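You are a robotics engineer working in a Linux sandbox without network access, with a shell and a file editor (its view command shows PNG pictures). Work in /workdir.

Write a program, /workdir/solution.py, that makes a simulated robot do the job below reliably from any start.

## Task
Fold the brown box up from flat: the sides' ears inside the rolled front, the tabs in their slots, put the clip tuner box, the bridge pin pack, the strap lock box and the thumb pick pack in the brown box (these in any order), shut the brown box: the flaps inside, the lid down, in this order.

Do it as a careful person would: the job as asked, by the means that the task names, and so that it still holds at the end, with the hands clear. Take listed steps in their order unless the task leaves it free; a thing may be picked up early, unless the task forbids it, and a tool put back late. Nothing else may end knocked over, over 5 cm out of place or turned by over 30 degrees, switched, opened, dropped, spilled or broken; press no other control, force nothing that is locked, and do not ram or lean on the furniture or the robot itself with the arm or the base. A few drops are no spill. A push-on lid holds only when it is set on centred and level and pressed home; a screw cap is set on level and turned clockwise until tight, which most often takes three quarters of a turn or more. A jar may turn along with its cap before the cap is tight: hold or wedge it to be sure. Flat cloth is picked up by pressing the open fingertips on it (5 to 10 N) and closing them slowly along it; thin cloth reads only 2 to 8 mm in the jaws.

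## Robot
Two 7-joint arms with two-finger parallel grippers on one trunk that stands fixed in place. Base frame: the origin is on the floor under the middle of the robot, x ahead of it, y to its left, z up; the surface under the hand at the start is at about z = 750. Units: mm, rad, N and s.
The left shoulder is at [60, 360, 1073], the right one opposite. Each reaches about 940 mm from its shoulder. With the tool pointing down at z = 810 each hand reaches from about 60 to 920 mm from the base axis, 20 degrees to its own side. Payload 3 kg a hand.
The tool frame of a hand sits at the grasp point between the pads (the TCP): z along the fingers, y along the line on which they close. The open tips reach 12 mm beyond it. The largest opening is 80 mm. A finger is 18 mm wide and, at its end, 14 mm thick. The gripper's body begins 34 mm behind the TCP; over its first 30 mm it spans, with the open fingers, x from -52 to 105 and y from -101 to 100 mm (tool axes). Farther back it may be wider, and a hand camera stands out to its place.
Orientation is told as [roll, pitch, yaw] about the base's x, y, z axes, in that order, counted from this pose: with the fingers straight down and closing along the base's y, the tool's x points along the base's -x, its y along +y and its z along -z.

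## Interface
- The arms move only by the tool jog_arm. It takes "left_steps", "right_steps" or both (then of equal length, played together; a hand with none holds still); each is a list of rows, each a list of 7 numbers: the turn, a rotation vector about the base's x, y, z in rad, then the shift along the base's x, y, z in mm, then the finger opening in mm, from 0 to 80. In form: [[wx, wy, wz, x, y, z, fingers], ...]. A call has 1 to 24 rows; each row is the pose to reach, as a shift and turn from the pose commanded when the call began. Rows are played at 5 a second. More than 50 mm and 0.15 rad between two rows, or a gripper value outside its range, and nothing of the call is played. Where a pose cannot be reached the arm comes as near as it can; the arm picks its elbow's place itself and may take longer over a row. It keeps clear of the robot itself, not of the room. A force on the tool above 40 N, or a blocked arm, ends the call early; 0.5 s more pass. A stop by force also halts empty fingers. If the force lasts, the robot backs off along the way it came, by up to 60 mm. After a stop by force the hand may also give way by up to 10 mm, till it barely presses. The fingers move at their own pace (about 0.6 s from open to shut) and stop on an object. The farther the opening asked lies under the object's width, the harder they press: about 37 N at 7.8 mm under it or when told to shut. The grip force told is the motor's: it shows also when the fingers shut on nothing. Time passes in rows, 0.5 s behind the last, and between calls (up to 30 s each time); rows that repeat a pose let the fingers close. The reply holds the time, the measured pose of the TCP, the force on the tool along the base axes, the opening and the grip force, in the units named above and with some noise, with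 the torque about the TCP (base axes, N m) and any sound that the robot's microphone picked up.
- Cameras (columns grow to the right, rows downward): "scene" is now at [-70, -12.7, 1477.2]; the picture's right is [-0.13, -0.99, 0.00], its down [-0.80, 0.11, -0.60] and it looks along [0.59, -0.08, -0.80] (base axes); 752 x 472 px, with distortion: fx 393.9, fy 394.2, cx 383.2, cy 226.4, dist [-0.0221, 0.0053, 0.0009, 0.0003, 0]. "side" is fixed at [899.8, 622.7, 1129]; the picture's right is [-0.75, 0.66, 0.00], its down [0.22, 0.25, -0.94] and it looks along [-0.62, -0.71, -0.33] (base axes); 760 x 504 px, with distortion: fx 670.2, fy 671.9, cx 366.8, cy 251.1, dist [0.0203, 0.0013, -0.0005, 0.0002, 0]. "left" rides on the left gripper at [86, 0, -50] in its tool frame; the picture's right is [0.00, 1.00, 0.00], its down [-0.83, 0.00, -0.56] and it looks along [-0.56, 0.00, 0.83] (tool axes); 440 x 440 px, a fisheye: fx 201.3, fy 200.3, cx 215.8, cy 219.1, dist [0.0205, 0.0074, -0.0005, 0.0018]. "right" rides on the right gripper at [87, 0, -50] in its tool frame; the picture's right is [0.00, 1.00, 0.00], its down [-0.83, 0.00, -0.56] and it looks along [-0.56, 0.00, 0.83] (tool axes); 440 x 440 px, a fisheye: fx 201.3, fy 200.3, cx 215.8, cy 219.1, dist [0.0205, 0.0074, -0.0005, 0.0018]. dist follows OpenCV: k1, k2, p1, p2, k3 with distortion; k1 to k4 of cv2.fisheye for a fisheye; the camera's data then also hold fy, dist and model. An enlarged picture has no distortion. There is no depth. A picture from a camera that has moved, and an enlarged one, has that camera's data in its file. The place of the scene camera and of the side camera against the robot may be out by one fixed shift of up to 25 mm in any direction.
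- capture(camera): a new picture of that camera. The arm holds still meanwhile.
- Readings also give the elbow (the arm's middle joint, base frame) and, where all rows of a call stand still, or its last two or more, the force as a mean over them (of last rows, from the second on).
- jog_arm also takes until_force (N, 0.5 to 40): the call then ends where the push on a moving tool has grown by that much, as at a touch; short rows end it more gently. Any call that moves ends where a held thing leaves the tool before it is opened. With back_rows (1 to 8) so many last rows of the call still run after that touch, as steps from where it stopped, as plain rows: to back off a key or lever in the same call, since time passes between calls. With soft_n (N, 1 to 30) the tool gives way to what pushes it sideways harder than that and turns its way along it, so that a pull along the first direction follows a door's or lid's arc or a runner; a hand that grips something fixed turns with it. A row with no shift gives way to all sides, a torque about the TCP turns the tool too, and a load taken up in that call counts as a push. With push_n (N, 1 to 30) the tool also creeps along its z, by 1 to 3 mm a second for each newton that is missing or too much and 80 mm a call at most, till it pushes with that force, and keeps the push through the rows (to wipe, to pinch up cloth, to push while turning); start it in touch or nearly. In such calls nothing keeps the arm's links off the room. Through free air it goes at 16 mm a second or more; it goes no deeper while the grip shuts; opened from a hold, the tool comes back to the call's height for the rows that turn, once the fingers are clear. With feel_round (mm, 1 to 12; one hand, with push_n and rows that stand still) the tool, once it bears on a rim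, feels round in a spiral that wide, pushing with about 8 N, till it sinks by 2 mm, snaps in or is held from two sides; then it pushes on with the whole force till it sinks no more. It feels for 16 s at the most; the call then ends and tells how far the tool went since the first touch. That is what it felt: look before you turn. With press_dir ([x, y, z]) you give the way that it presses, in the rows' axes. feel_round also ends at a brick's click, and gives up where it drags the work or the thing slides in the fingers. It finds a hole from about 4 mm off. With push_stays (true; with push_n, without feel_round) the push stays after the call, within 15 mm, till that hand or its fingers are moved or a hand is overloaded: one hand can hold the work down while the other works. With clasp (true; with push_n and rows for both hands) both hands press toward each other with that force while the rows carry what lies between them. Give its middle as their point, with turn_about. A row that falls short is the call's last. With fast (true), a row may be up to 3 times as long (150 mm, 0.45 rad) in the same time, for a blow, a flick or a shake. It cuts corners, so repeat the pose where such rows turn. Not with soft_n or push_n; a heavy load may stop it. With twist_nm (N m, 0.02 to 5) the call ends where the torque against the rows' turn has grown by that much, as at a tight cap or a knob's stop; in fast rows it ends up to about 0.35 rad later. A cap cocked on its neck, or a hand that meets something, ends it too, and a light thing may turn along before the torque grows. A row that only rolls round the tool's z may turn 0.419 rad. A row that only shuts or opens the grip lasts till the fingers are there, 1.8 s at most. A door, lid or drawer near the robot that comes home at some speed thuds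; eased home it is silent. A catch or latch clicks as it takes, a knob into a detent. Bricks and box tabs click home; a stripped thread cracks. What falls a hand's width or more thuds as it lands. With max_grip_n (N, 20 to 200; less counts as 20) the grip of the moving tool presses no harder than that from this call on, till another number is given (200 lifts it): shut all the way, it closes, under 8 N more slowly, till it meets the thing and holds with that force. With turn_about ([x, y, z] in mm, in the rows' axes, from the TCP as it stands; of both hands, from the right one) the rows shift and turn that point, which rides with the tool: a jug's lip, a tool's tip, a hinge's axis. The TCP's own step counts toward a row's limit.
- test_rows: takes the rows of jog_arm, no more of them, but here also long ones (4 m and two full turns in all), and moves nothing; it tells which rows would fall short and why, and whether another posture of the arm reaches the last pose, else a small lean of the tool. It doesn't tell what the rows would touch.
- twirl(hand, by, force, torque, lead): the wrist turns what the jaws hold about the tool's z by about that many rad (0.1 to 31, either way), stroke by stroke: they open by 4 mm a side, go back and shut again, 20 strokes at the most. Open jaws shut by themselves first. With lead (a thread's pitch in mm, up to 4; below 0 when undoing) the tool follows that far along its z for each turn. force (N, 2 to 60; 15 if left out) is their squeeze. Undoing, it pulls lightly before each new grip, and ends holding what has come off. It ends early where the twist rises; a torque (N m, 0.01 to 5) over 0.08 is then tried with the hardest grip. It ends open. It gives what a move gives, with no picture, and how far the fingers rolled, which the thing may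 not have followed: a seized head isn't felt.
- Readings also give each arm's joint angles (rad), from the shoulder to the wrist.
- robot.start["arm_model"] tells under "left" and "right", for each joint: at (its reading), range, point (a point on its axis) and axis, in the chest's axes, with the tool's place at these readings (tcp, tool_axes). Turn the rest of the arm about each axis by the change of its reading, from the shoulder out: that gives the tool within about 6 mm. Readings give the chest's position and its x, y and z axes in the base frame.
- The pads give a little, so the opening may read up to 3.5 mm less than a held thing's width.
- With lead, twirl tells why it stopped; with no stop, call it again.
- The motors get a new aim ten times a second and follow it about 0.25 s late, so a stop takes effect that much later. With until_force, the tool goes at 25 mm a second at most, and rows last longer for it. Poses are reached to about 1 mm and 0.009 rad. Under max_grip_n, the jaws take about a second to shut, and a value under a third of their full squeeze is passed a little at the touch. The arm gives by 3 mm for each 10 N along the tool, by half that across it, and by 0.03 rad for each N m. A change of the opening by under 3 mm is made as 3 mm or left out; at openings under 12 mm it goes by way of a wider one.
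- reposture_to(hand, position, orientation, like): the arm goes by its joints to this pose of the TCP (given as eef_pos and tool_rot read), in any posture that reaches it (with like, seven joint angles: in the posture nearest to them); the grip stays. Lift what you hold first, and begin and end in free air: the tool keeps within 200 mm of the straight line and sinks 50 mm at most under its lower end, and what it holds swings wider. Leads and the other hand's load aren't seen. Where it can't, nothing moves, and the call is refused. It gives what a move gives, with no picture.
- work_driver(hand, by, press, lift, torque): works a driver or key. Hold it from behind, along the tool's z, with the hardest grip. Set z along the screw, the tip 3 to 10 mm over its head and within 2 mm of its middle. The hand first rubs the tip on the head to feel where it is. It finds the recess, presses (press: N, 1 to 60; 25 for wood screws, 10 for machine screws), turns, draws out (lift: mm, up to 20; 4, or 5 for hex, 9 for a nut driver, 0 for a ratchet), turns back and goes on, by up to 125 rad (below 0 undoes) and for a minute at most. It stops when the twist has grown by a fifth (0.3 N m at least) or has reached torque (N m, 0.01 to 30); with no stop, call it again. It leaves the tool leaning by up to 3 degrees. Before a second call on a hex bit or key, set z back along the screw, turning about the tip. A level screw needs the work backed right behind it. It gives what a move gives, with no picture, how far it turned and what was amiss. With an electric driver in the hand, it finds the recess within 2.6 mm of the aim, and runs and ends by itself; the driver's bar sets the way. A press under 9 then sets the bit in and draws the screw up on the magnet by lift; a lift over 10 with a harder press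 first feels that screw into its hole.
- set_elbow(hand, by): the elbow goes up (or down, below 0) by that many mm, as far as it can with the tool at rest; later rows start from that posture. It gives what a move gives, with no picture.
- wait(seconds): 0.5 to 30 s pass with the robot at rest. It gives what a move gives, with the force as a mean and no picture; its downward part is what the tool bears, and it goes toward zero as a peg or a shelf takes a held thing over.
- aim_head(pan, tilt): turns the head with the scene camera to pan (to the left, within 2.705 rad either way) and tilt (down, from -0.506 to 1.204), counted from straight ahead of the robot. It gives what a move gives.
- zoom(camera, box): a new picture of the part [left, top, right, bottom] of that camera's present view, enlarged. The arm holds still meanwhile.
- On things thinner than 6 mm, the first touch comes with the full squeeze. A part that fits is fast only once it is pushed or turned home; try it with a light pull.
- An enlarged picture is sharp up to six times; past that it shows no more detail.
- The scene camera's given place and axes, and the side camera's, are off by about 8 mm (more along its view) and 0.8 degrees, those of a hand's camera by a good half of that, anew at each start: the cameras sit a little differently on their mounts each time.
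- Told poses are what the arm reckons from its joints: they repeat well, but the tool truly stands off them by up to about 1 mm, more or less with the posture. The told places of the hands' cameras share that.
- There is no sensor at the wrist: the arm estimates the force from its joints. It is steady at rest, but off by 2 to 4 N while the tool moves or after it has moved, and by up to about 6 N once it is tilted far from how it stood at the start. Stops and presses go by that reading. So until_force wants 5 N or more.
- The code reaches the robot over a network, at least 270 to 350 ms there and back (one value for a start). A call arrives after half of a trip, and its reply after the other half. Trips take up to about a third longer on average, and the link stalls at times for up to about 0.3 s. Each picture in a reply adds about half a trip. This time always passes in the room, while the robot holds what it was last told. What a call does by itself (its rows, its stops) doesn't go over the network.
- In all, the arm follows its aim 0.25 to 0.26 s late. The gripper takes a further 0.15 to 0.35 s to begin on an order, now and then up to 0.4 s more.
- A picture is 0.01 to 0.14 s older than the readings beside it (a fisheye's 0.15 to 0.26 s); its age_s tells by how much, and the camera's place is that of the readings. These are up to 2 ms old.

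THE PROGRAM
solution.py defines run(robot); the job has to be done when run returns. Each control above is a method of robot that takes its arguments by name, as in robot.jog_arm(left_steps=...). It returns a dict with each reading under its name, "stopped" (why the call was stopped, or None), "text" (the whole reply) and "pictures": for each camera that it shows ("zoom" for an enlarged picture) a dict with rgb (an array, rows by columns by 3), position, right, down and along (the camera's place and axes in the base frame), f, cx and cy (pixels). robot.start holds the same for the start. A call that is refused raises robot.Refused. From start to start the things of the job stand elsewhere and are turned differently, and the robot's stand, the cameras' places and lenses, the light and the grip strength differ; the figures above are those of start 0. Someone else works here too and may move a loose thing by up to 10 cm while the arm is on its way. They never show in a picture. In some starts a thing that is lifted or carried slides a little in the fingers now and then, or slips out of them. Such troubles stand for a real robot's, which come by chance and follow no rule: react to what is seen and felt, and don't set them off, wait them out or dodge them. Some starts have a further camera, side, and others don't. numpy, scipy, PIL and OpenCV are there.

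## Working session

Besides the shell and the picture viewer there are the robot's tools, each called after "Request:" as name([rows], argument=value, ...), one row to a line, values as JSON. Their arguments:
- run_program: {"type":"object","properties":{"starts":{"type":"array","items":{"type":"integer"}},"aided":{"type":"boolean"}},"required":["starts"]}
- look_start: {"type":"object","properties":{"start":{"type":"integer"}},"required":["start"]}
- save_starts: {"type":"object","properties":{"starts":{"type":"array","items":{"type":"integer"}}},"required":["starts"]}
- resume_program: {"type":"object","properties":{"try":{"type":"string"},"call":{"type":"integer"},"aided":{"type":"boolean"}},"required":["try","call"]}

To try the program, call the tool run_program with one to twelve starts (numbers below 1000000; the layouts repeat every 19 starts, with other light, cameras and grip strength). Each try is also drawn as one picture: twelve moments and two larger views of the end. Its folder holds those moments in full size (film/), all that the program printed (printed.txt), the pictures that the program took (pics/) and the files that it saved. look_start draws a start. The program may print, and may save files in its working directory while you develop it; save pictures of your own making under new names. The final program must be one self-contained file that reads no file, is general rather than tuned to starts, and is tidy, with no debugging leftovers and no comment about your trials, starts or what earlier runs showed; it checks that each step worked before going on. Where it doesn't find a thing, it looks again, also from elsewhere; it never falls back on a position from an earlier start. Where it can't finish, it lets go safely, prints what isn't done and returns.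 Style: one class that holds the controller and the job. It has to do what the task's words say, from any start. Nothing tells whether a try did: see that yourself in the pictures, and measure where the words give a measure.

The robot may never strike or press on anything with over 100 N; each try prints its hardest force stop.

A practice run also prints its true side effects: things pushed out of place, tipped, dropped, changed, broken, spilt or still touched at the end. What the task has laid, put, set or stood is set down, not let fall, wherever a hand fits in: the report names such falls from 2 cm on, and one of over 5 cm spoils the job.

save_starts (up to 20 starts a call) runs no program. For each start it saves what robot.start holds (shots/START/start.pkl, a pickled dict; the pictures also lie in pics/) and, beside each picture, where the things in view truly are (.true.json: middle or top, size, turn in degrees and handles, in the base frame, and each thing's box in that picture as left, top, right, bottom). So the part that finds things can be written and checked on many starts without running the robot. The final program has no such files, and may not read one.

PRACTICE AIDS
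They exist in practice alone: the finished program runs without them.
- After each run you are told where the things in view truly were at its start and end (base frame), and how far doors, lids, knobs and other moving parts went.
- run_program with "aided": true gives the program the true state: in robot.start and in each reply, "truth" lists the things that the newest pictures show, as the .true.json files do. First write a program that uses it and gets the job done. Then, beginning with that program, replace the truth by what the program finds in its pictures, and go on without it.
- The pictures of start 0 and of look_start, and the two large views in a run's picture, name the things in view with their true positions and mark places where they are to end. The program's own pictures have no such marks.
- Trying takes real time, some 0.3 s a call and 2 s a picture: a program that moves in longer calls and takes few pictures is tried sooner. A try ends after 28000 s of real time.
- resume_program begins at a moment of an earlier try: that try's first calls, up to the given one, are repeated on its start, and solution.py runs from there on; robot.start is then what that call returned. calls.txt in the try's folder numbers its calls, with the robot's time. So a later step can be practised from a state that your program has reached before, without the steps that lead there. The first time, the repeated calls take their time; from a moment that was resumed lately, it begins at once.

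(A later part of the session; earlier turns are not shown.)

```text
truly, at the end (base frame, mm): brown box middle [462.0, -62.0, 751.0], turned -1.0 degrees; clip tuner box middle [435.0, -94.0, 762.0], turned -180.0 degrees; brown box inside top [462.0, -61.0, 753.0], turned -1.0 degrees; bridge pin pack middle [496.0, -91.0, 761.0], turned 91.0 degrees; strap lock box middle [487.0, -21.0, 762.0], turned 179.0 degrees; thumb pick pack middle [428.0, -27.0, 761.0], turned -90.0 degrees; brown box wall top middle [461.0, -151.0, 802.0], turned to 86.9 degrees (shut 90.0, open 0.0); brown box right front ear middle [501.0, -151.0, 777.0], turned to 89.6 degrees (shut 90.0, open 0.0); brown box front wall middle [461.0, -154.0, 777.0], turned to 89.4 degrees (shut 90.0, open 0.0); brown box inner wall middle [461.0, -147.0, 777.0], turned to 92.3 degrees (shut 90.0, open 0.0); brown box lid flap middle [461.0, -143.0, 774.0], turned to 85.6 degrees (shut 90.0, open 0.0); brown box left front ear middle [421.0, -150.0, 777.0], turned to 89.6 degrees (shut 90.0, open 0.0); brown box lid middle [462.0, -56.0, 798.0], turned to 94.2 degrees (shut 90.0, open 0.0); brown box right side middle [531.0, -63.0, 777.0], turned to 89.7 degrees (shut 90.0, open 0.0); brown box right lid wing middle [526.0, -59.0, 778.0], turned to 90.2 degrees (shut 90.0, open 0.0); cross screwdriver middle [695.0, 270.0, 765.0], turned -97.0 degrees
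truly, parts that move: brown box inner wall turns from 90 (shut) to 0 (open) degrees: 0 at the start, 0 to 108.5 on the way, 92.3 at the end; brown box wall top turns from 90 (shut) to 0 (open) degrees: -0 at the start, -0 to 97.9 on the way, 86.9 at the end; brown box left front ear turns from 90 (shut) to 0 (open) degrees: -0 at the start, -71 to 155.2 on the way, 89.6 at the end; brown box front wall turns from 90 (shut) to 0 (open) degrees: -0 at the start, -0.1 to 90.5 on the way, 89.4 at the end; brown box right front ear turns from 90 (shut) to 0 (open) degrees: -0 at the start, -61 to 90 on the way, 89.6 at the end; brown box left side turns from 90 (shut) to 0 (open) degrees: -0 at the start, -0 to 158.8 on the way, 89.6 at the end; brown box right lid wing turns from 90 (shut) to 0 (open) degrees: 0 at the start, -0.1 to 171.2 on the way, 90.2 at the end; brown box lid flap turns from 90 (shut) to 0 (open) degrees: 0 at the start, 0 to 118.9 on the way, 85.6 at the end
Trouble while trying to pack the clip tuner box: the clip tuner box does not lie where it was seen

start 282: the program ran to its end; ended at 954 s after 428 calls; force stops 2, the hardest at 43 N; side effects: none; picture: runs/121_start282/film.png
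truly, at the start (base frame, mm): brown box middle [571.0, -3.0, 751.0], turned -35.0 degrees; clip tuner box middle [318.0, -154.0, 759.0], turned -103.0 degrees; brown box inside top [572.0, -2.0, 753.0], turned -35.0 degrees; bridge pin pack middle [843.0, 287.0, 758.0], turned 110.0 degrees; strap lock box middle [451.0, -298.0, 759.0], turned -110.0 degrees; thumb pick pack middle [867.0, 167.0, 758.0], turned -116.0 degrees; brown box right front ear middle [580.0, -154.0, 751.0], turned to -0.0 degrees (shut 90.0, open 0.0); microfibre cloth middle [626.0, -345.0, 753.0], its own corners [[610.0, -171.0, 753.0], [456.0, -354.0, 754.0], [640.0, -511.0, 753.0], [793.0, -328.0, 753.0]], 100% lying open; brown box inner wall middle [471.0, -145.0, 751.0], turned to 0.0 degrees (shut 90.0, open 0.0); brown box wall top middle [487.0, -122.0, 751.0], turned to -0.0 degrees (shut 90.0, open 0.0); brown box front wall middle [504.0, -99.0, 751.0], turned to -0.0 degrees (shut 90.0, open 0.0); marker pen middle [725.0, -103.0, 759.0], turned -144.0 degrees; brown box left lid wing middle [636.0, 234.0, 751.0], turned to 0.0 degrees (shut 90.0, open 0.0); brown box right side middle [648.0, -58.0, 751.0], turned to -0.0 degrees (shut 90.0, open 0.0); brown box left back ear middle [561.0, 146.0, 751.0], turned to 0.0 degrees (shut 90.0, open 0.0); felt oiling block middle [808.0, -129.0, 763.0], turned -27.0 degrees
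truly, at the end (base frame, mm): brown box middle [473.0, -37.0, 751.0], turned -44.0 degrees; clip tuner box middle [433.0, -41.0, 762.0], turned 136.0 degrees; brown box inside top [475.0, -36.0, 753.0], turned -44.0 degrees; bridge pin pack middle [481.0, -82.0, 761.0], turned 47.0 degrees; strap lock box middle [518.0, -22.0, 762.0], turned 137.0 degrees; thumb pick pack middle [475.0, 12.0, 761.0], turned -134.0 degrees; brown box wall top middle [412.0, -101.0, 802.0], turned to 87.6 degrees (shut 90.0, open 0.0); brown box right front ear middle [440.0, -128.0, 777.0], turned to 89.6 degrees (shut 90.0, open 0.0); brown box front wall middle [409.0, -103.0, 777.0], turned to 89.4 degrees (shut 90.0, open 0.0); brown box inner wall middle [414.0, -98.0, 777.0], turned to 91.6 degrees (shut 90.0, open 0.0); brown box lid flap middle [417.0, -95.0, 776.0], turned to 86.9 degrees (shut 90.0, open 0.0); brown box left front ear middle [383.0, -73.0, 777.0], turned to 89.6 degrees (shut 90.0, open 0.0); brown box lid middle [478.0, -33.0, 799.0], turned to 93.0 degrees (shut 90.0, open 0.0); brown box right side middle [523.0, -85.0, 777.0], turned to 90.0 degrees (shut 90.0, open 0.0); brown box right lid wing middle [522.0, -80.0, 779.0], turned to 89.6 degrees (shut 90.0, open 0.0); brown box left lid wing middle [430.0, 9.0, 780.0], turned to 93.6 degrees (shut 90.0, open 0.0)
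truly, parts that move: brown box right front ear turns from 90 (shut) to 0 (open) degrees: -0 at the start, -69.4 to 90 on the way, 89.6 at the end; brown box inner wall turns from 90 (shut) to 0 (open) degrees: 0 at the start, 0 to 104.2 on the way, 91.6 at the end; brown box wall top turns from 90 (shut) to 0 (open) degrees: -0 at the start, -0 to 97.9 on the way, 87.6 at the end; brown box front wall turns from 90 (shut) to 0 (open) degrees: -0 at the start, -0.1 to 90.5 on the way, 89.4 at the end; brown box left lid wing turns from 90 (shut) to 0 (open) degrees: 0 at the start, -0.2 to 172 on the way, 93.6 at the end; brown box right side turns from 90 (shut) to 0 (open) degrees: -0 at the start, -0 to 158.3 on the way, 90 at the end; brown box left back ear turns from 90 (shut) to 0 (open) degrees: 0 at the start, -56.9 to 172 on the way, 92.9 at the end; brown box lid turns from 90 (shut) to 0 (open) degrees: 0 at the start, -3.4 to 93 on the way, 93 at the end
Trouble while trying to fold the near side: stopped in row 13 (right hand): the force on the tool passed its limit at 40 N (the readings are from after the stop); the commanded pose is now the measured one
Trouble while trying to fold the near side: stopped in row 12 (left hand): the force on the tool passed its limit at 43 N (the readings are from after the stop); the commanded pose is now the measured one

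start 284: the program ran to its end; ended at 836 s after 390 calls; force stops 0; side effects: none; picture: runs/121_start284/film.png
truly, at the start (base frame, mm): brown box middle [390.0, -227.0, 751.0], turned -6.0 degrees; clip tuner box middle [344.0, -484.0, 759.0], turned -90.0 degrees; brown box inside top [391.0, -225.0, 753.0], turned -6.0 degrees; bridge pin pack middle [355.0, 253.0, 758.0], turned -90.0 degrees; strap lock box middle [512.0, -483.0, 759.0], turned -106.0 degrees; thumb pick pack middle [509.0, 228.0, 758.0], turned -118.0 degrees; brown box right lid wing middle [497.0, -4.0, 751.0], turned to 0.0 degrees (shut 90.0, open 0.0); brown box lid flap middle [423.0, 107.0, 751.0], turned to 0.0 degrees (shut 90.0, open 0.0); brown box lid middle [413.0, 1.0, 751.0], turned to 0.0 degrees (shut 90.0, open 0.0); cross screwdriver middle [595.0, 120.0, 765.0], turned -97.0 degrees; brown box left lid wing middle [329.0, 12.0, 751.0], turned to 0.0 degrees (shut 90.0, open 0.0); brown box right back ear middle [495.0, -120.0, 751.0], turned to 0.0 degrees (shut 90.0, open 0.0); brown box back wall middle [402.0, -110.0, 751.0], turned to -0.0 degrees (shut 90.0, open 0.0); largest hex key middle [676.0, 131.0, 765.0], turned to -0.0 degrees (shut 0.0, open 180.0); felt polishing block middle [680.0, -30.0, 763.0], turned -18.0 degrees; second hex key middle [682.0, 136.0, 765.0], turned to -0.0 degrees (shut 0.0, open 180.0)
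truly, at the end (base frame, mm): brown box middle [435.0, -95.0, 751.0], turned 0.0 degrees; clip tuner box middle [413.0, -127.0, 762.0], turned 180.0 degrees; brown box inside top [435.0, -93.0, 753.0], turned 0.0 degrees; bridge pin pack middle [473.0, -122.0, 761.0], turned -90.0 degrees; strap lock box middle [462.0, -54.0, 762.0], turned 179.0 degrees; thumb pick pack middle [404.0, -57.0, 761.0], turned -91.0 degrees; brown box wall top middle [434.0, -183.0, 802.0], turned to 87.0 degrees (shut 90.0, open 0.0); brown box right front ear middle [474.0, -184.0, 777.0], turned to 89.6 degrees (shut 90.0, open 0.0); brown box front wall middle [434.0, -187.0, 777.0], turned to 89.4 degrees (shut 90.0, open 0.0); brown box inner wall middle [434.0, -180.0, 777.0], turned to 92.1 degrees (shut 90.0, open 0.0); brown box lid flap middle [434.0, -175.0, 774.0], turned to 85.2 degrees (shut 90.0, open 0.0); brown box left front ear middle [394.0, -183.0, 777.0], turned to 89.6 degrees (shut 90.0, open 0.0); guitar pick middle [618.0, 336.0, 752.0], turned -60.0 degrees; brown box lid middle [435.0, -88.0, 798.0], turned to 94.6 degrees (shut 90.0, open 0.0); marker pen middle [584.0, -160.0, 759.0], turned -93.0 degrees; pick tray middle [620.0, 370.0, 759.0], turned -90.0 degrees
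truly, parts that move: brown box right lid wing turns from 90 (shut) to 0 (open) degrees: 0 at the start, -0.1 to 172 on the way, 90.3 at the end; brown box lid flap turns from 90 (shut) to 0 (open) degrees: 0 at the start, 0 to 118.1 on the way, 85.2 at the end; brown box lid turns from 90 (shut) to 0 (open) degrees: 0 at the start, -2.3 to 94.6 on the way, 94.6 at the end; brown box left lid wing turns from 90 (shut) to 0 (open) degrees: 0 at the start, -0.1 to 172 on the way, 93.5 at the end; brown box right back ear turns from 90 (shut) to 0 (open) degrees: 0 at the start, -57.4 to 90.8 on the way, 89.5 at the end; brown box back wall turns from 90 (shut) to 0 (open) degrees: -0 at the start, -0 to 90.5 on the way, 87.6 at the end; largest hex key turns from 0 (shut) to 180 (open) degrees: -0 at the start, -0 to -0 on the way, -0 at the end; second hex key turns from 0 (shut) to 180 (open) degrees: -0 at the start, -0 to -0 on the way, -0 at the end
Trouble while trying to fold the near wing: out of reach of the left hand

start 285: the program ran to its end; ended at 802 s after 370 calls; force stops 0; side effects: none; picture: runs/121_start285/film.png
truly, at the start (base frame, mm): brown box middle [470.0, -182.0, 751.0], turned 3.0 degrees; clip tuner box middle [413.0, -466.0, 759.0], turned -106.0 degrees; brown box inside top [470.0, -181.0, 753.0], turned 3.0 degrees; bridge pin pack middle [383.0, 216.0, 758.0], turned -86.0 degrees; strap lock box middle [568.0, -462.0, 759.0], turned 48.0 degrees; thumb pick pack middle [511.0, 246.0, 758.0], turned -52.0 degrees; brown box lid middle [457.0, 46.0, 751.0], turned to 0.0 degrees (shut 90.0, open 0.0); brown box right lid wing middle [540.0, 54.0, 751.0], turned to 0.0 degrees (shut 90.0, open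 0.0); brown box lid flap middle [450.0, 152.0, 751.0], turned to 0.0 degrees (shut 90.0, open 0.0); brown box left lid wing middle [373.0, 44.0, 751.0], turned to 0.0 degrees (shut 90.0, open 0.0); brown box back wall middle [463.0, -66.0, 751.0], turned to -0.0 degrees (shut 90.0, open 0.0); brown box right back ear middle [557.0, -61.0, 751.0], turned to 0.0 degrees (shut 90.0, open 0.0); cross screwdriver middle [645.0, 120.0, 765.0], turned -97.0 degrees; brown box left back ear middle [369.0, -72.0, 751.0], turned to 0.0 degrees (shut 90.0, open 0.0); brown box inner wall middle [480.0, -355.0, 751.0], turned to 0.0 degrees (shut 90.0, open 0.0); brown box left front ear middle [383.0, -305.0, 751.0], turned to -0.0 degrees (shut 90.0, open 0.0)
truly, at the end (base frame, mm): brown box middle [464.0, -126.0, 751.0], turned 0.0 degrees; clip tuner box middle [440.0, -158.0, 762.0], turned 178.0 degrees; brown box inside top [464.0, -124.0, 753.0], turned 0.0 degrees; bridge pin pack middle [500.0, -153.0, 761.0], turned -91.0 degrees; strap lock box middle [490.0, -85.0, 762.0], turned 0.0 degrees; thumb pick pack middle [434.0, -91.0, 761.0], turned -91.0 degrees; brown box wall top middle [463.0, -215.0, 802.0], turned to 86.7 degrees (shut 90.0, open 0.0); brown box right front ear middle [503.0, -215.0, 777.0], turned to 89.6 degrees (shut 90.0, open 0.0); brown box front wall middle [463.0, -218.0, 777.0], turned to 89.4 degrees (shut 90.0, open 0.0); brown box inner wall middle [463.0, -211.0, 777.0], turned to 92.4 degrees (shut 90.0, open 0.0); brown box lid flap middle [463.0, -206.0, 774.0], turned to 85.3 degrees (shut 90.0, open 0.0); brown box left front ear middle [423.0, -214.0, 777.0], turned to 89.6 degrees (shut 90.0, open 0.0); brown box lid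 middle [464.0, -119.0, 798.0], turned to 94.5 degrees (shut 90.0, open 0.0); brown box right side middle [533.0, -126.0, 777.0], turned to 89.8 degrees (shut 90.0, open 0.0); brown box right lid wing middle [528.0, -122.0, 778.0], turned to 89.6 degrees (shut 90.0, open 0.0); guitar pick middle [668.0, 336.0, 752.0], turned -60.0 degrees
truly, parts that move: brown box lid turns from 90 (shut) to 0 (open) degrees: 0 at the start, -2.7 to 94.5 on the way, 94.5 at the end; brown box right lid wing turns from 90 (shut) to 0 (open) degrees: 0 at the start, -0.1 to 171.8 on the way, 89.6 at the end; brown box lid flap turns from 90 (shut) to 0 (open) degrees: 0 at the start, -1 to 113.4 on the way, 85.3 at the end; brown box left lid wing turns from 90 (shut) to 0 (open) degrees: 0 at the start, -0.1 to 172 on the way, 93.7 at the end; brown box back wall turns from 90 (shut) to 0 (open) degrees: -0 at the start, -0.1 to 90.5 on the way, 87.7 at the end; brown box right back ear turns from 90 (shut) to 0 (open) degrees: 0 at the start, -56.9 to 94.9 on the way, 89.9 at the end; brown box left back ear turns from 90 (shut) to 0 (open) degrees: 0 at the start, -72.5 to 172 on the way, 90.3 at the end; brown box inner wall turns from 90 (shut) to 0 (open) degrees: 0 at the start, 0 to 109.4 on the way, 92.4 at the end
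Trouble while trying to pack the strap lock box: stopped in row 4 (right hand): the held thing left the tool; the commanded pose is now the measured one

start 295: the program ran to its end; ended at 824 s after 392 calls; force stops 1, the hardest at 41 N; side effects: none; picture: runs/121_start295/film.png
truly, at the start (base frame, mm): brown box middle [371.0, -71.0, 751.0], turned 18.0 degrees; clip tuner box middle [270.0, -312.0, 759.0], turned -87.0 degrees; brown box inside top [370.0, -70.0, 753.0], turned 18.0 degrees; bridge pin pack middle [370.0, 397.0, 758.0], turned -150.0 degrees; strap lock box middle [412.0, -322.0, 759.0], turned -11.0 degrees; thumb pick pack middle [420.0, 295.0, 758.0], turned -64.0 degrees; brown box right front ear middle [497.0, -154.0, 751.0], turned to -0.0 degrees (shut 90.0, open 0.0); brown box inner wall middle [424.0, -236.0, 751.0], turned to 0.0 degrees (shut 90.0, open 0.0); brown box wall top middle [416.0, -209.0, 751.0], turned to -0.0 degrees (shut 90.0, open 0.0); brown box front wall middle [407.0, -182.0, 751.0], turned to -0.0 degrees (shut 90.0, open 0.0); largest hex key middle [627.0, 280.0, 765.0], turned to -0.0 degrees (shut 0.0, open 180.0); second hex key middle [633.0, 286.0, 765.0], turned to -0.0 degrees (shut 0.0, open 180.0); microfibre cloth middle [637.0, -252.0, 753.0], its own corners [[502.0, -140.0, 753.0], [523.0, -378.0, 754.0], [764.0, -359.0, 753.0], [743.0, -121.0, 753.0]], 100% lying open; cross screwdriver middle [545.0, 270.0, 765.0], turned -97.0 degrees; third hex key middle [637.0, 292.0, 765.0], turned to -0.0 degrees (shut 0.0, open 180.0); felt polishing block middle [630.0, 120.0, 763.0], turned -18.0 degrees
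truly, at the end (base frame, mm): brown box middle [410.0, -55.0, 751.0], turned 0.0 degrees; clip tuner box middle [388.0, -89.0, 762.0], turned 179.0 degrees; brown box inside top [410.0, -54.0, 753.0], turned 0.0 degrees; bridge pin pack middle [444.0, -82.0, 761.0], turned -90.0 degrees; strap lock box middle [433.0, -14.0, 762.0], turned 1.0 degrees; thumb pick pack middle [375.0, -18.0, 761.0], turned -89.0 degrees; brown box wall top middle [410.0, -144.0, 802.0], turned to 85.7 degrees (shut 90.0, open 0.0); brown box right front ear middle [450.0, -144.0, 777.0], turned to 89.6 degrees (shut 90.0, open 0.0); brown box front wall middle [410.0, -147.0, 777.0], turned to 89.4 degrees (shut 90.0, open 0.0); brown box inner wall middle [410.0, -140.0, 777.0], turned to 93.4 degrees (shut 90.0, open 0.0); brown box lid flap middle [410.0, -136.0, 775.0], turned to 85.8 degrees (shut 90.0, open 0.0); brown box left front ear middle [370.0, -143.0, 777.0], turned to 89.6 degrees (shut 90.0, open 0.0); cross screwdriver middle [545.0, 270.0, 765.0], turned -97.0 degrees; brown box lid middle [410.0, -49.0, 798.0], turned to 94.0 degrees (shut 90.0, open 0.0); brown box right side middle [479.0, -56.0, 777.0], turned to 89.8 degrees (shut 90.0, open 0.0); brown box right lid wing middle [475.0, -52.0, 779.0], turned to 88.7 degrees (shut 90.0, open 0.0)
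truly, parts that move: brown box right front ear turns from 90 (shut) to 0 (open) degrees: -0 at the start, -61.4 to 89.8 on the way, 89.6 at the end; brown box inner wall turns from 90 (shut) to 0 (open) degrees: 0 at the start, 0 to 108.8 on the way, 93.4 at the end; brown box wall top turns from 90 (shut) to 0 (open) degrees: -0 at the start, -0 to 93.4 on the way, 85.7 at the end; brown box front wall turns from 90 (shut) to 0 (open) degrees: -0 at the start, -0.1 to 90.3 on the way, 89.4 at the end; largest hex key turns from 0 (shut) to 180 (open) degrees: -0 at the start, -0 to -0 on the way, -0 at the end; second hex key turns from 0 (shut) to 180 (open) degrees: -0 at the start, -0 to -0 on the way, -0 at the end; third hex key turns from 0 (shut) to 180 (open) degrees: -0 at the start, -0 to -0 on the way, -0 at the end; brown box right lid wing turns from 90 (shut) to 0 (open) degrees: 0 at the start, -0.1 to 164.4 on the way, 88.7 at the end
Trouble while trying to fold the near side: stopped in row 14 (right hand): the force on the tool passed its limit at 41 N (the readings are from after the stop); the commanded pose is now the measured one
Trouble while trying to fold the near side: out of reach of the right hand
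Trouble while trying to fold the near side: out of reach of the right hand

start 302: the program ran to its end; ended at 834 s after 386 calls; force stops 1, the hardest at 42 N; side effects: none; picture: runs/121_start302/film.png
truly, at the start (base frame, mm): brown box middle [345.0, 21.0, 751.0], turned -21.0 degrees; clip tuner box middle [332.0, -248.0, 759.0], turned 35.0 degrees; brown box inside top [346.0, 23.0, 753.0], turned -21.0 degrees; bridge pin pack middle [295.0, 448.0, 758.0], turned -106.0 degrees; strap lock box middle [445.0, -291.0, 759.0], turned -102.0 degrees; thumb pick pack middle [387.0, 395.0, 758.0], turned -130.0 degrees; microfibre cloth middle [637.0, -202.0, 753.0], its own corners [[502.0, -90.0, 753.0], [523.0, -328.0, 754.0], [764.0, -309.0, 753.0], [743.0, -71.0, 753.0]], 100% lying open; largest hex key middle [626.0, 331.0, 765.0], turned to -0.0 degrees (shut 0.0, open 180.0); second hex key middle [632.0, 336.0, 765.0], turned to -0.0 degrees (shut 0.0, open 180.0); third hex key middle [637.0, 342.0, 765.0], turned to -0.0 degrees (shut 0.0, open 180.0); smallest hex key middle [641.0, 348.0, 765.0], turned to -0.0 degrees (shut 0.0, open 180.0); folding hex key set middle [635.0, 330.0, 761.0], turned -78.0 degrees; cross screwdriver middle [545.0, 320.0, 765.0], turned -97.0 degrees; marker pen middle [535.0, 40.0, 759.0], turned -99.0 degrees; felt oiling block middle [612.0, 80.0, 763.0], turned 18.0 degrees; rusty stripped screw middle [598.0, 453.0, 753.0], turned -49.0 degrees
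truly, at the end (base frame, mm): brown box middle [407.0, -55.0, 751.0], turned -1.0 degrees; clip tuner box middle [382.0, -89.0, 762.0], turned 0.0 degrees; brown box inside top [407.0, -54.0, 753.0], turned -1.0 degrees; bridge pin pack middle [442.0, -84.0, 761.0], turned -92.0 degrees; strap lock box middle [432.0, -15.0, 762.0], turned 179.0 degrees; thumb pick pack middle [375.0, -20.0, 761.0], turned -91.0 degrees; brown box wall top middle [405.0, -144.0, 802.0], turned to 86.9 degrees (shut 90.0, open 0.0); brown box right front ear middle [445.0, -145.0, 777.0], turned to 89.6 degrees (shut 90.0, open 0.0); brown box front wall middle [405.0, -147.0, 777.0], turned to 89.4 degrees (shut 90.0, open 0.0); brown box inner wall middle [405.0, -140.0, 777.0], turned to 92.2 degrees (shut 90.0, open 0.0); brown box lid flap middle [405.0, -136.0, 774.0], turned to 86.6 degrees (shut 90.0, open 0.0); cross screwdriver middle [545.0, 320.0, 765.0], turned -97.0 degrees; brown box left front ear middle [365.0, -143.0, 777.0], turned to 89.6 degrees (shut 90.0, open 0.0); brown box lid middle [407.0, -49.0, 798.0], turned to 93.4 degrees (shut 90.0, open 0.0); brown box right side middle [476.0, -57.0, 777.0], turned to 89.6 degrees (shut 90.0, open 0.0); largest hex key middle [626.0, 331.0, 765.0], turned to -0.0 degrees (shut 0.0, open 180.0)
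truly, parts that move: largest hex key turns from 0 (shut) to 180 (open) degrees: -0 at the start, -0 to -0 on the way, -0 at the end; second hex key turns from 0 (shut) to 180 (open) degrees: -0 at the start, -0 to -0 on the way, -0 at the end; third hex key turns from 0 (shut) to 180 (open) degrees: -0 at the start, -0 to -0 on the way, -0 at the end; smallest hex key turns from 0 (shut) to 180 (open) degrees: -0 at the start, -0 to -0 on the way, -0 at the end; brown box right front ear turns from 90 (shut) to 0 (open) degrees: 0 at the start, -61.1 to 90 on the way, 89.6 at the end; brown box left lid wing turns from 90 (shut) to 0 (open) degrees: 0 at the start, 0 to 172 on the way, 93.7 at the end; brown box lid turns from 90 (shut) to 0 (open) degrees: -0 at the start, -3.4 to 93.4 on the way, 93.4 at the end; brown box lid flap turns from 90 (shut) to 0 (open) degrees: 0 at the start, -0.1 to 118.9 on the way, 86.6 at the end
Trouble while trying to fold the near side: stopped in row 15 (right hand): the force on the tool passed its limit at 42 N (the readings are from after the stop); the commanded pose is now the measured one

start 309: the program ran to its end; ended at 839 s after 384 calls; force stops 3, the hardest at 55 N; side effects: none; picture: runs/121_start309/film.png
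truly, at the start (base frame, mm): brown box middle [330.0, 4.0, 751.0], turned -17.0 degrees; clip tuner box middle [317.0, -297.0, 759.0], turned -78.0 degrees; brown box inside top [330.0, 6.0, 753.0], turned -17.0 degrees; bridge pin pack middle [290.0, 462.0, 758.0], turned -162.0 degrees; strap lock box middle [409.0, -273.0, 759.0], turned -159.0 degrees; thumb pick pack middle [458.0, 434.0, 758.0], turned -90.0 degrees; brown box lid flap middle [425.0, 325.0, 751.0], turned to 0.0 degrees (shut 90.0, open 0.0); cross screwdriver middle [545.0, 320.0, 765.0], turned -97.0 degrees; brown box lid middle [395.0, 223.0, 751.0], turned to 0.0 degrees (shut 90.0, open 0.0); brown box right lid wing middle [476.0, 202.0, 751.0], turned to 0.0 degrees (shut 90.0, open 0.0); brown box left lid wing middle [315.0, 250.0, 751.0], turned to 0.0 degrees (shut 90.0, open 0.0); largest hex key middle [627.0, 330.0, 765.0], turned to -0.0 degrees (shut 0.0, open 180.0); second hex key middle [633.0, 336.0, 765.0], turned to -0.0 degrees (shut 0.0, open 180.0); third hex key middle [638.0, 342.0, 765.0], turned to -0.0 degrees (shut 0.0, open 180.0); smallest hex key middle [641.0, 347.0, 765.0], turned to -0.0 degrees (shut 0.0, open 180.0); folding hex key set middle [635.0, 330.0, 761.0], turned -78.0 degrees
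truly, at the end (base frame, mm): brown box middle [412.0, -59.0, 751.0], turned 0.0 degrees; clip tuner box middle [391.0, -93.0, 762.0], turned 180.0 degrees; brown box inside top [412.0, -57.0, 753.0], turned 0.0 degrees; bridge pin pack middle [447.0, -88.0, 761.0], turned -89.0 degrees; strap lock box middle [433.0, -18.0, 762.0], turned -178.0 degrees; thumb pick pack middle [379.0, -23.0, 761.0], turned -88.0 degrees; brown box wall top middle [412.0, -148.0, 802.0], turned to 79.8 degrees (shut 90.0, open 0.0); brown box right front ear middle [452.0, -147.0, 777.0], turned to 89.6 degrees (shut 90.0, open 0.0); brown box front wall middle [412.0, -151.0, 777.0], turned to 89.5 degrees (shut 90.0, open 0.0); brown box inner wall middle [412.0, -144.0, 778.0], turned to 99.2 degrees (shut 90.0, open 0.0); brown box lid flap middle [412.0, -140.0, 775.0], turned to 86.0 degrees (shut 90.0, open 0.0); cross screwdriver middle [545.0, 320.0, 765.0], turned -97.0 degrees; brown box left front ear middle [372.0, -148.0, 777.0], turned to 89.6 degrees (shut 90.0, open 0.0); brown box lid middle [412.0, -53.0, 798.0], turned to 93.9 degrees (shut 90.0, open 0.0); largest hex key middle [627.0, 330.0, 765.0], turned to -0.0 degrees (shut 0.0, open 180.0); brown box right side middle [481.0, -59.0, 777.0], turned to 89.7 degrees (shut 90.0, open 0.0)
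truly, parts that move: brown box lid flap turns from 90 (shut) to 0 (open) degrees: 0 at the start, -0.1 to 118.7 on the way, 86 at the end; brown box lid turns from 90 (shut) to 0 (open) degrees: 0 at the start, -3.4 to 93.9 on the way, 93.9 at the end; brown box right lid wing turns from 90 (shut) to 0 (open) degrees: 0 at the start, -0.1 to 167.9 on the way, 89.3 at the end; brown box left lid wing turns from 90 (shut) to 0 (open) degrees: 0 at the start, -0.1 to 172 on the way, 93.4 at the end; largest hex key turns from 0 (shut) to 180 (open) degrees: -0 at the start, -0 to -0 on the way, -0 at the end; second hex key turns from 0 (shut) to 180 (open) degrees: -0 at the start, -0 to -0 on the way, -0 at the end; third hex key turns from 0 (shut) to 180 (open) degrees: -0 at the start, -0 to -0 on the way, -0 at the end; smallest hex key turns from 0 (shut) to 180 (open) degrees: -0 at the start, -0 to -0 on the way, -0 at the end
Trouble while trying to fold the near side: stopped in row 13 (right hand): the force on the tool passed its limit at 41 N (the readings are from after the stop); the commanded pose is now the measured one
Trouble while trying to fold the near side: out of reach of the right hand
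Trouble while trying to fold the near side: stopped in row 12 (right hand): the force on the tool passed its limit at 40 N (the readings are from after the stop); the commanded pose is now the measured one
Trouble while trying to fold the near back ear and far back ear: stopped in row 14 (left hand): the force on the tool passed its limit at 55 N (the readings are from after the stop); the commanded pose is now the measured one
```

```bash
cd /workdir; ls runs/121_start309 | head; ls runs/121_start309/film | head -20; wc -l solution.py; python3 -c "import ast;ast.parse(open('solution.py').read());print('parses')"; tail -20 runs/121_start309/printed.txt
```

```text
calls.txt
film
film.png
pics
printed.txt
solution.py
00_0s.png
01_18s.png
02_78s.png
03_102s.png
04_148s.png
05_187s.png
06_265s.png
07_331s.png
08_472s.png
09_589s.png
10_769s.png
11_839s.png
1634 solution.py
parses
Trouble while trying to fold the near side: stopped in row 13 (right hand): the force on the tool passed its limit at 41 N (the readings are from after the stop); the commanded pose is now the measured one
Trouble while trying to fold the near side: out of reach of the right hand
Trouble while trying to fold the near side: stopped in row 12 (right hand): the force on the tool passed its limit at 40 N (the readings are from after the stop); the commanded pose is now the measured one
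Trouble while trying to fold the near back ear and far back ear: stopped in row 14 (left hand): the force on the tool passed its limit at 55 N (the readings are from after the stop); the commanded pose is now the measured one
```

View /workdir/runs/121_start309/film.png

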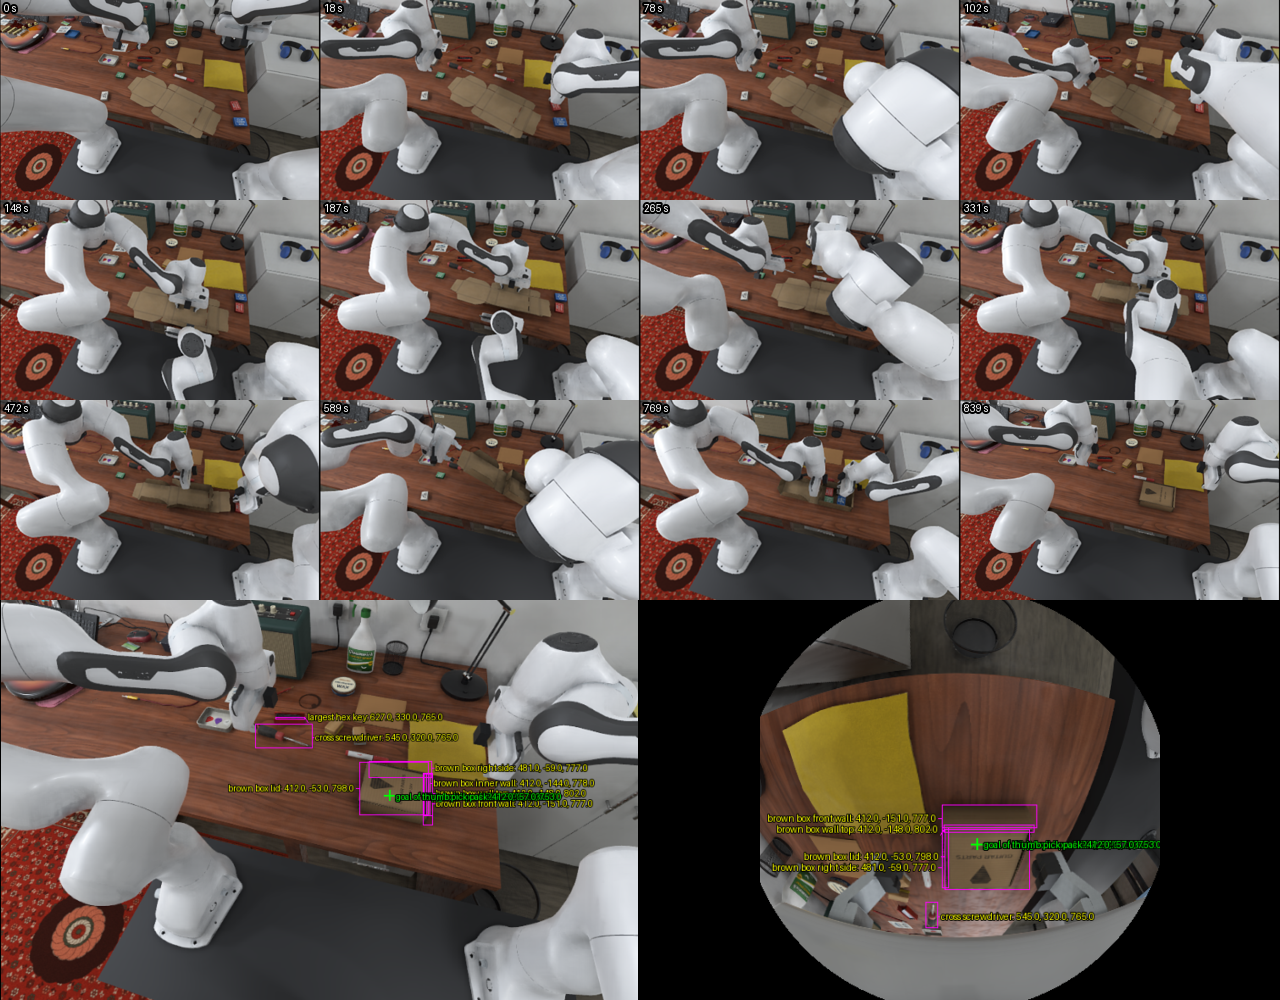

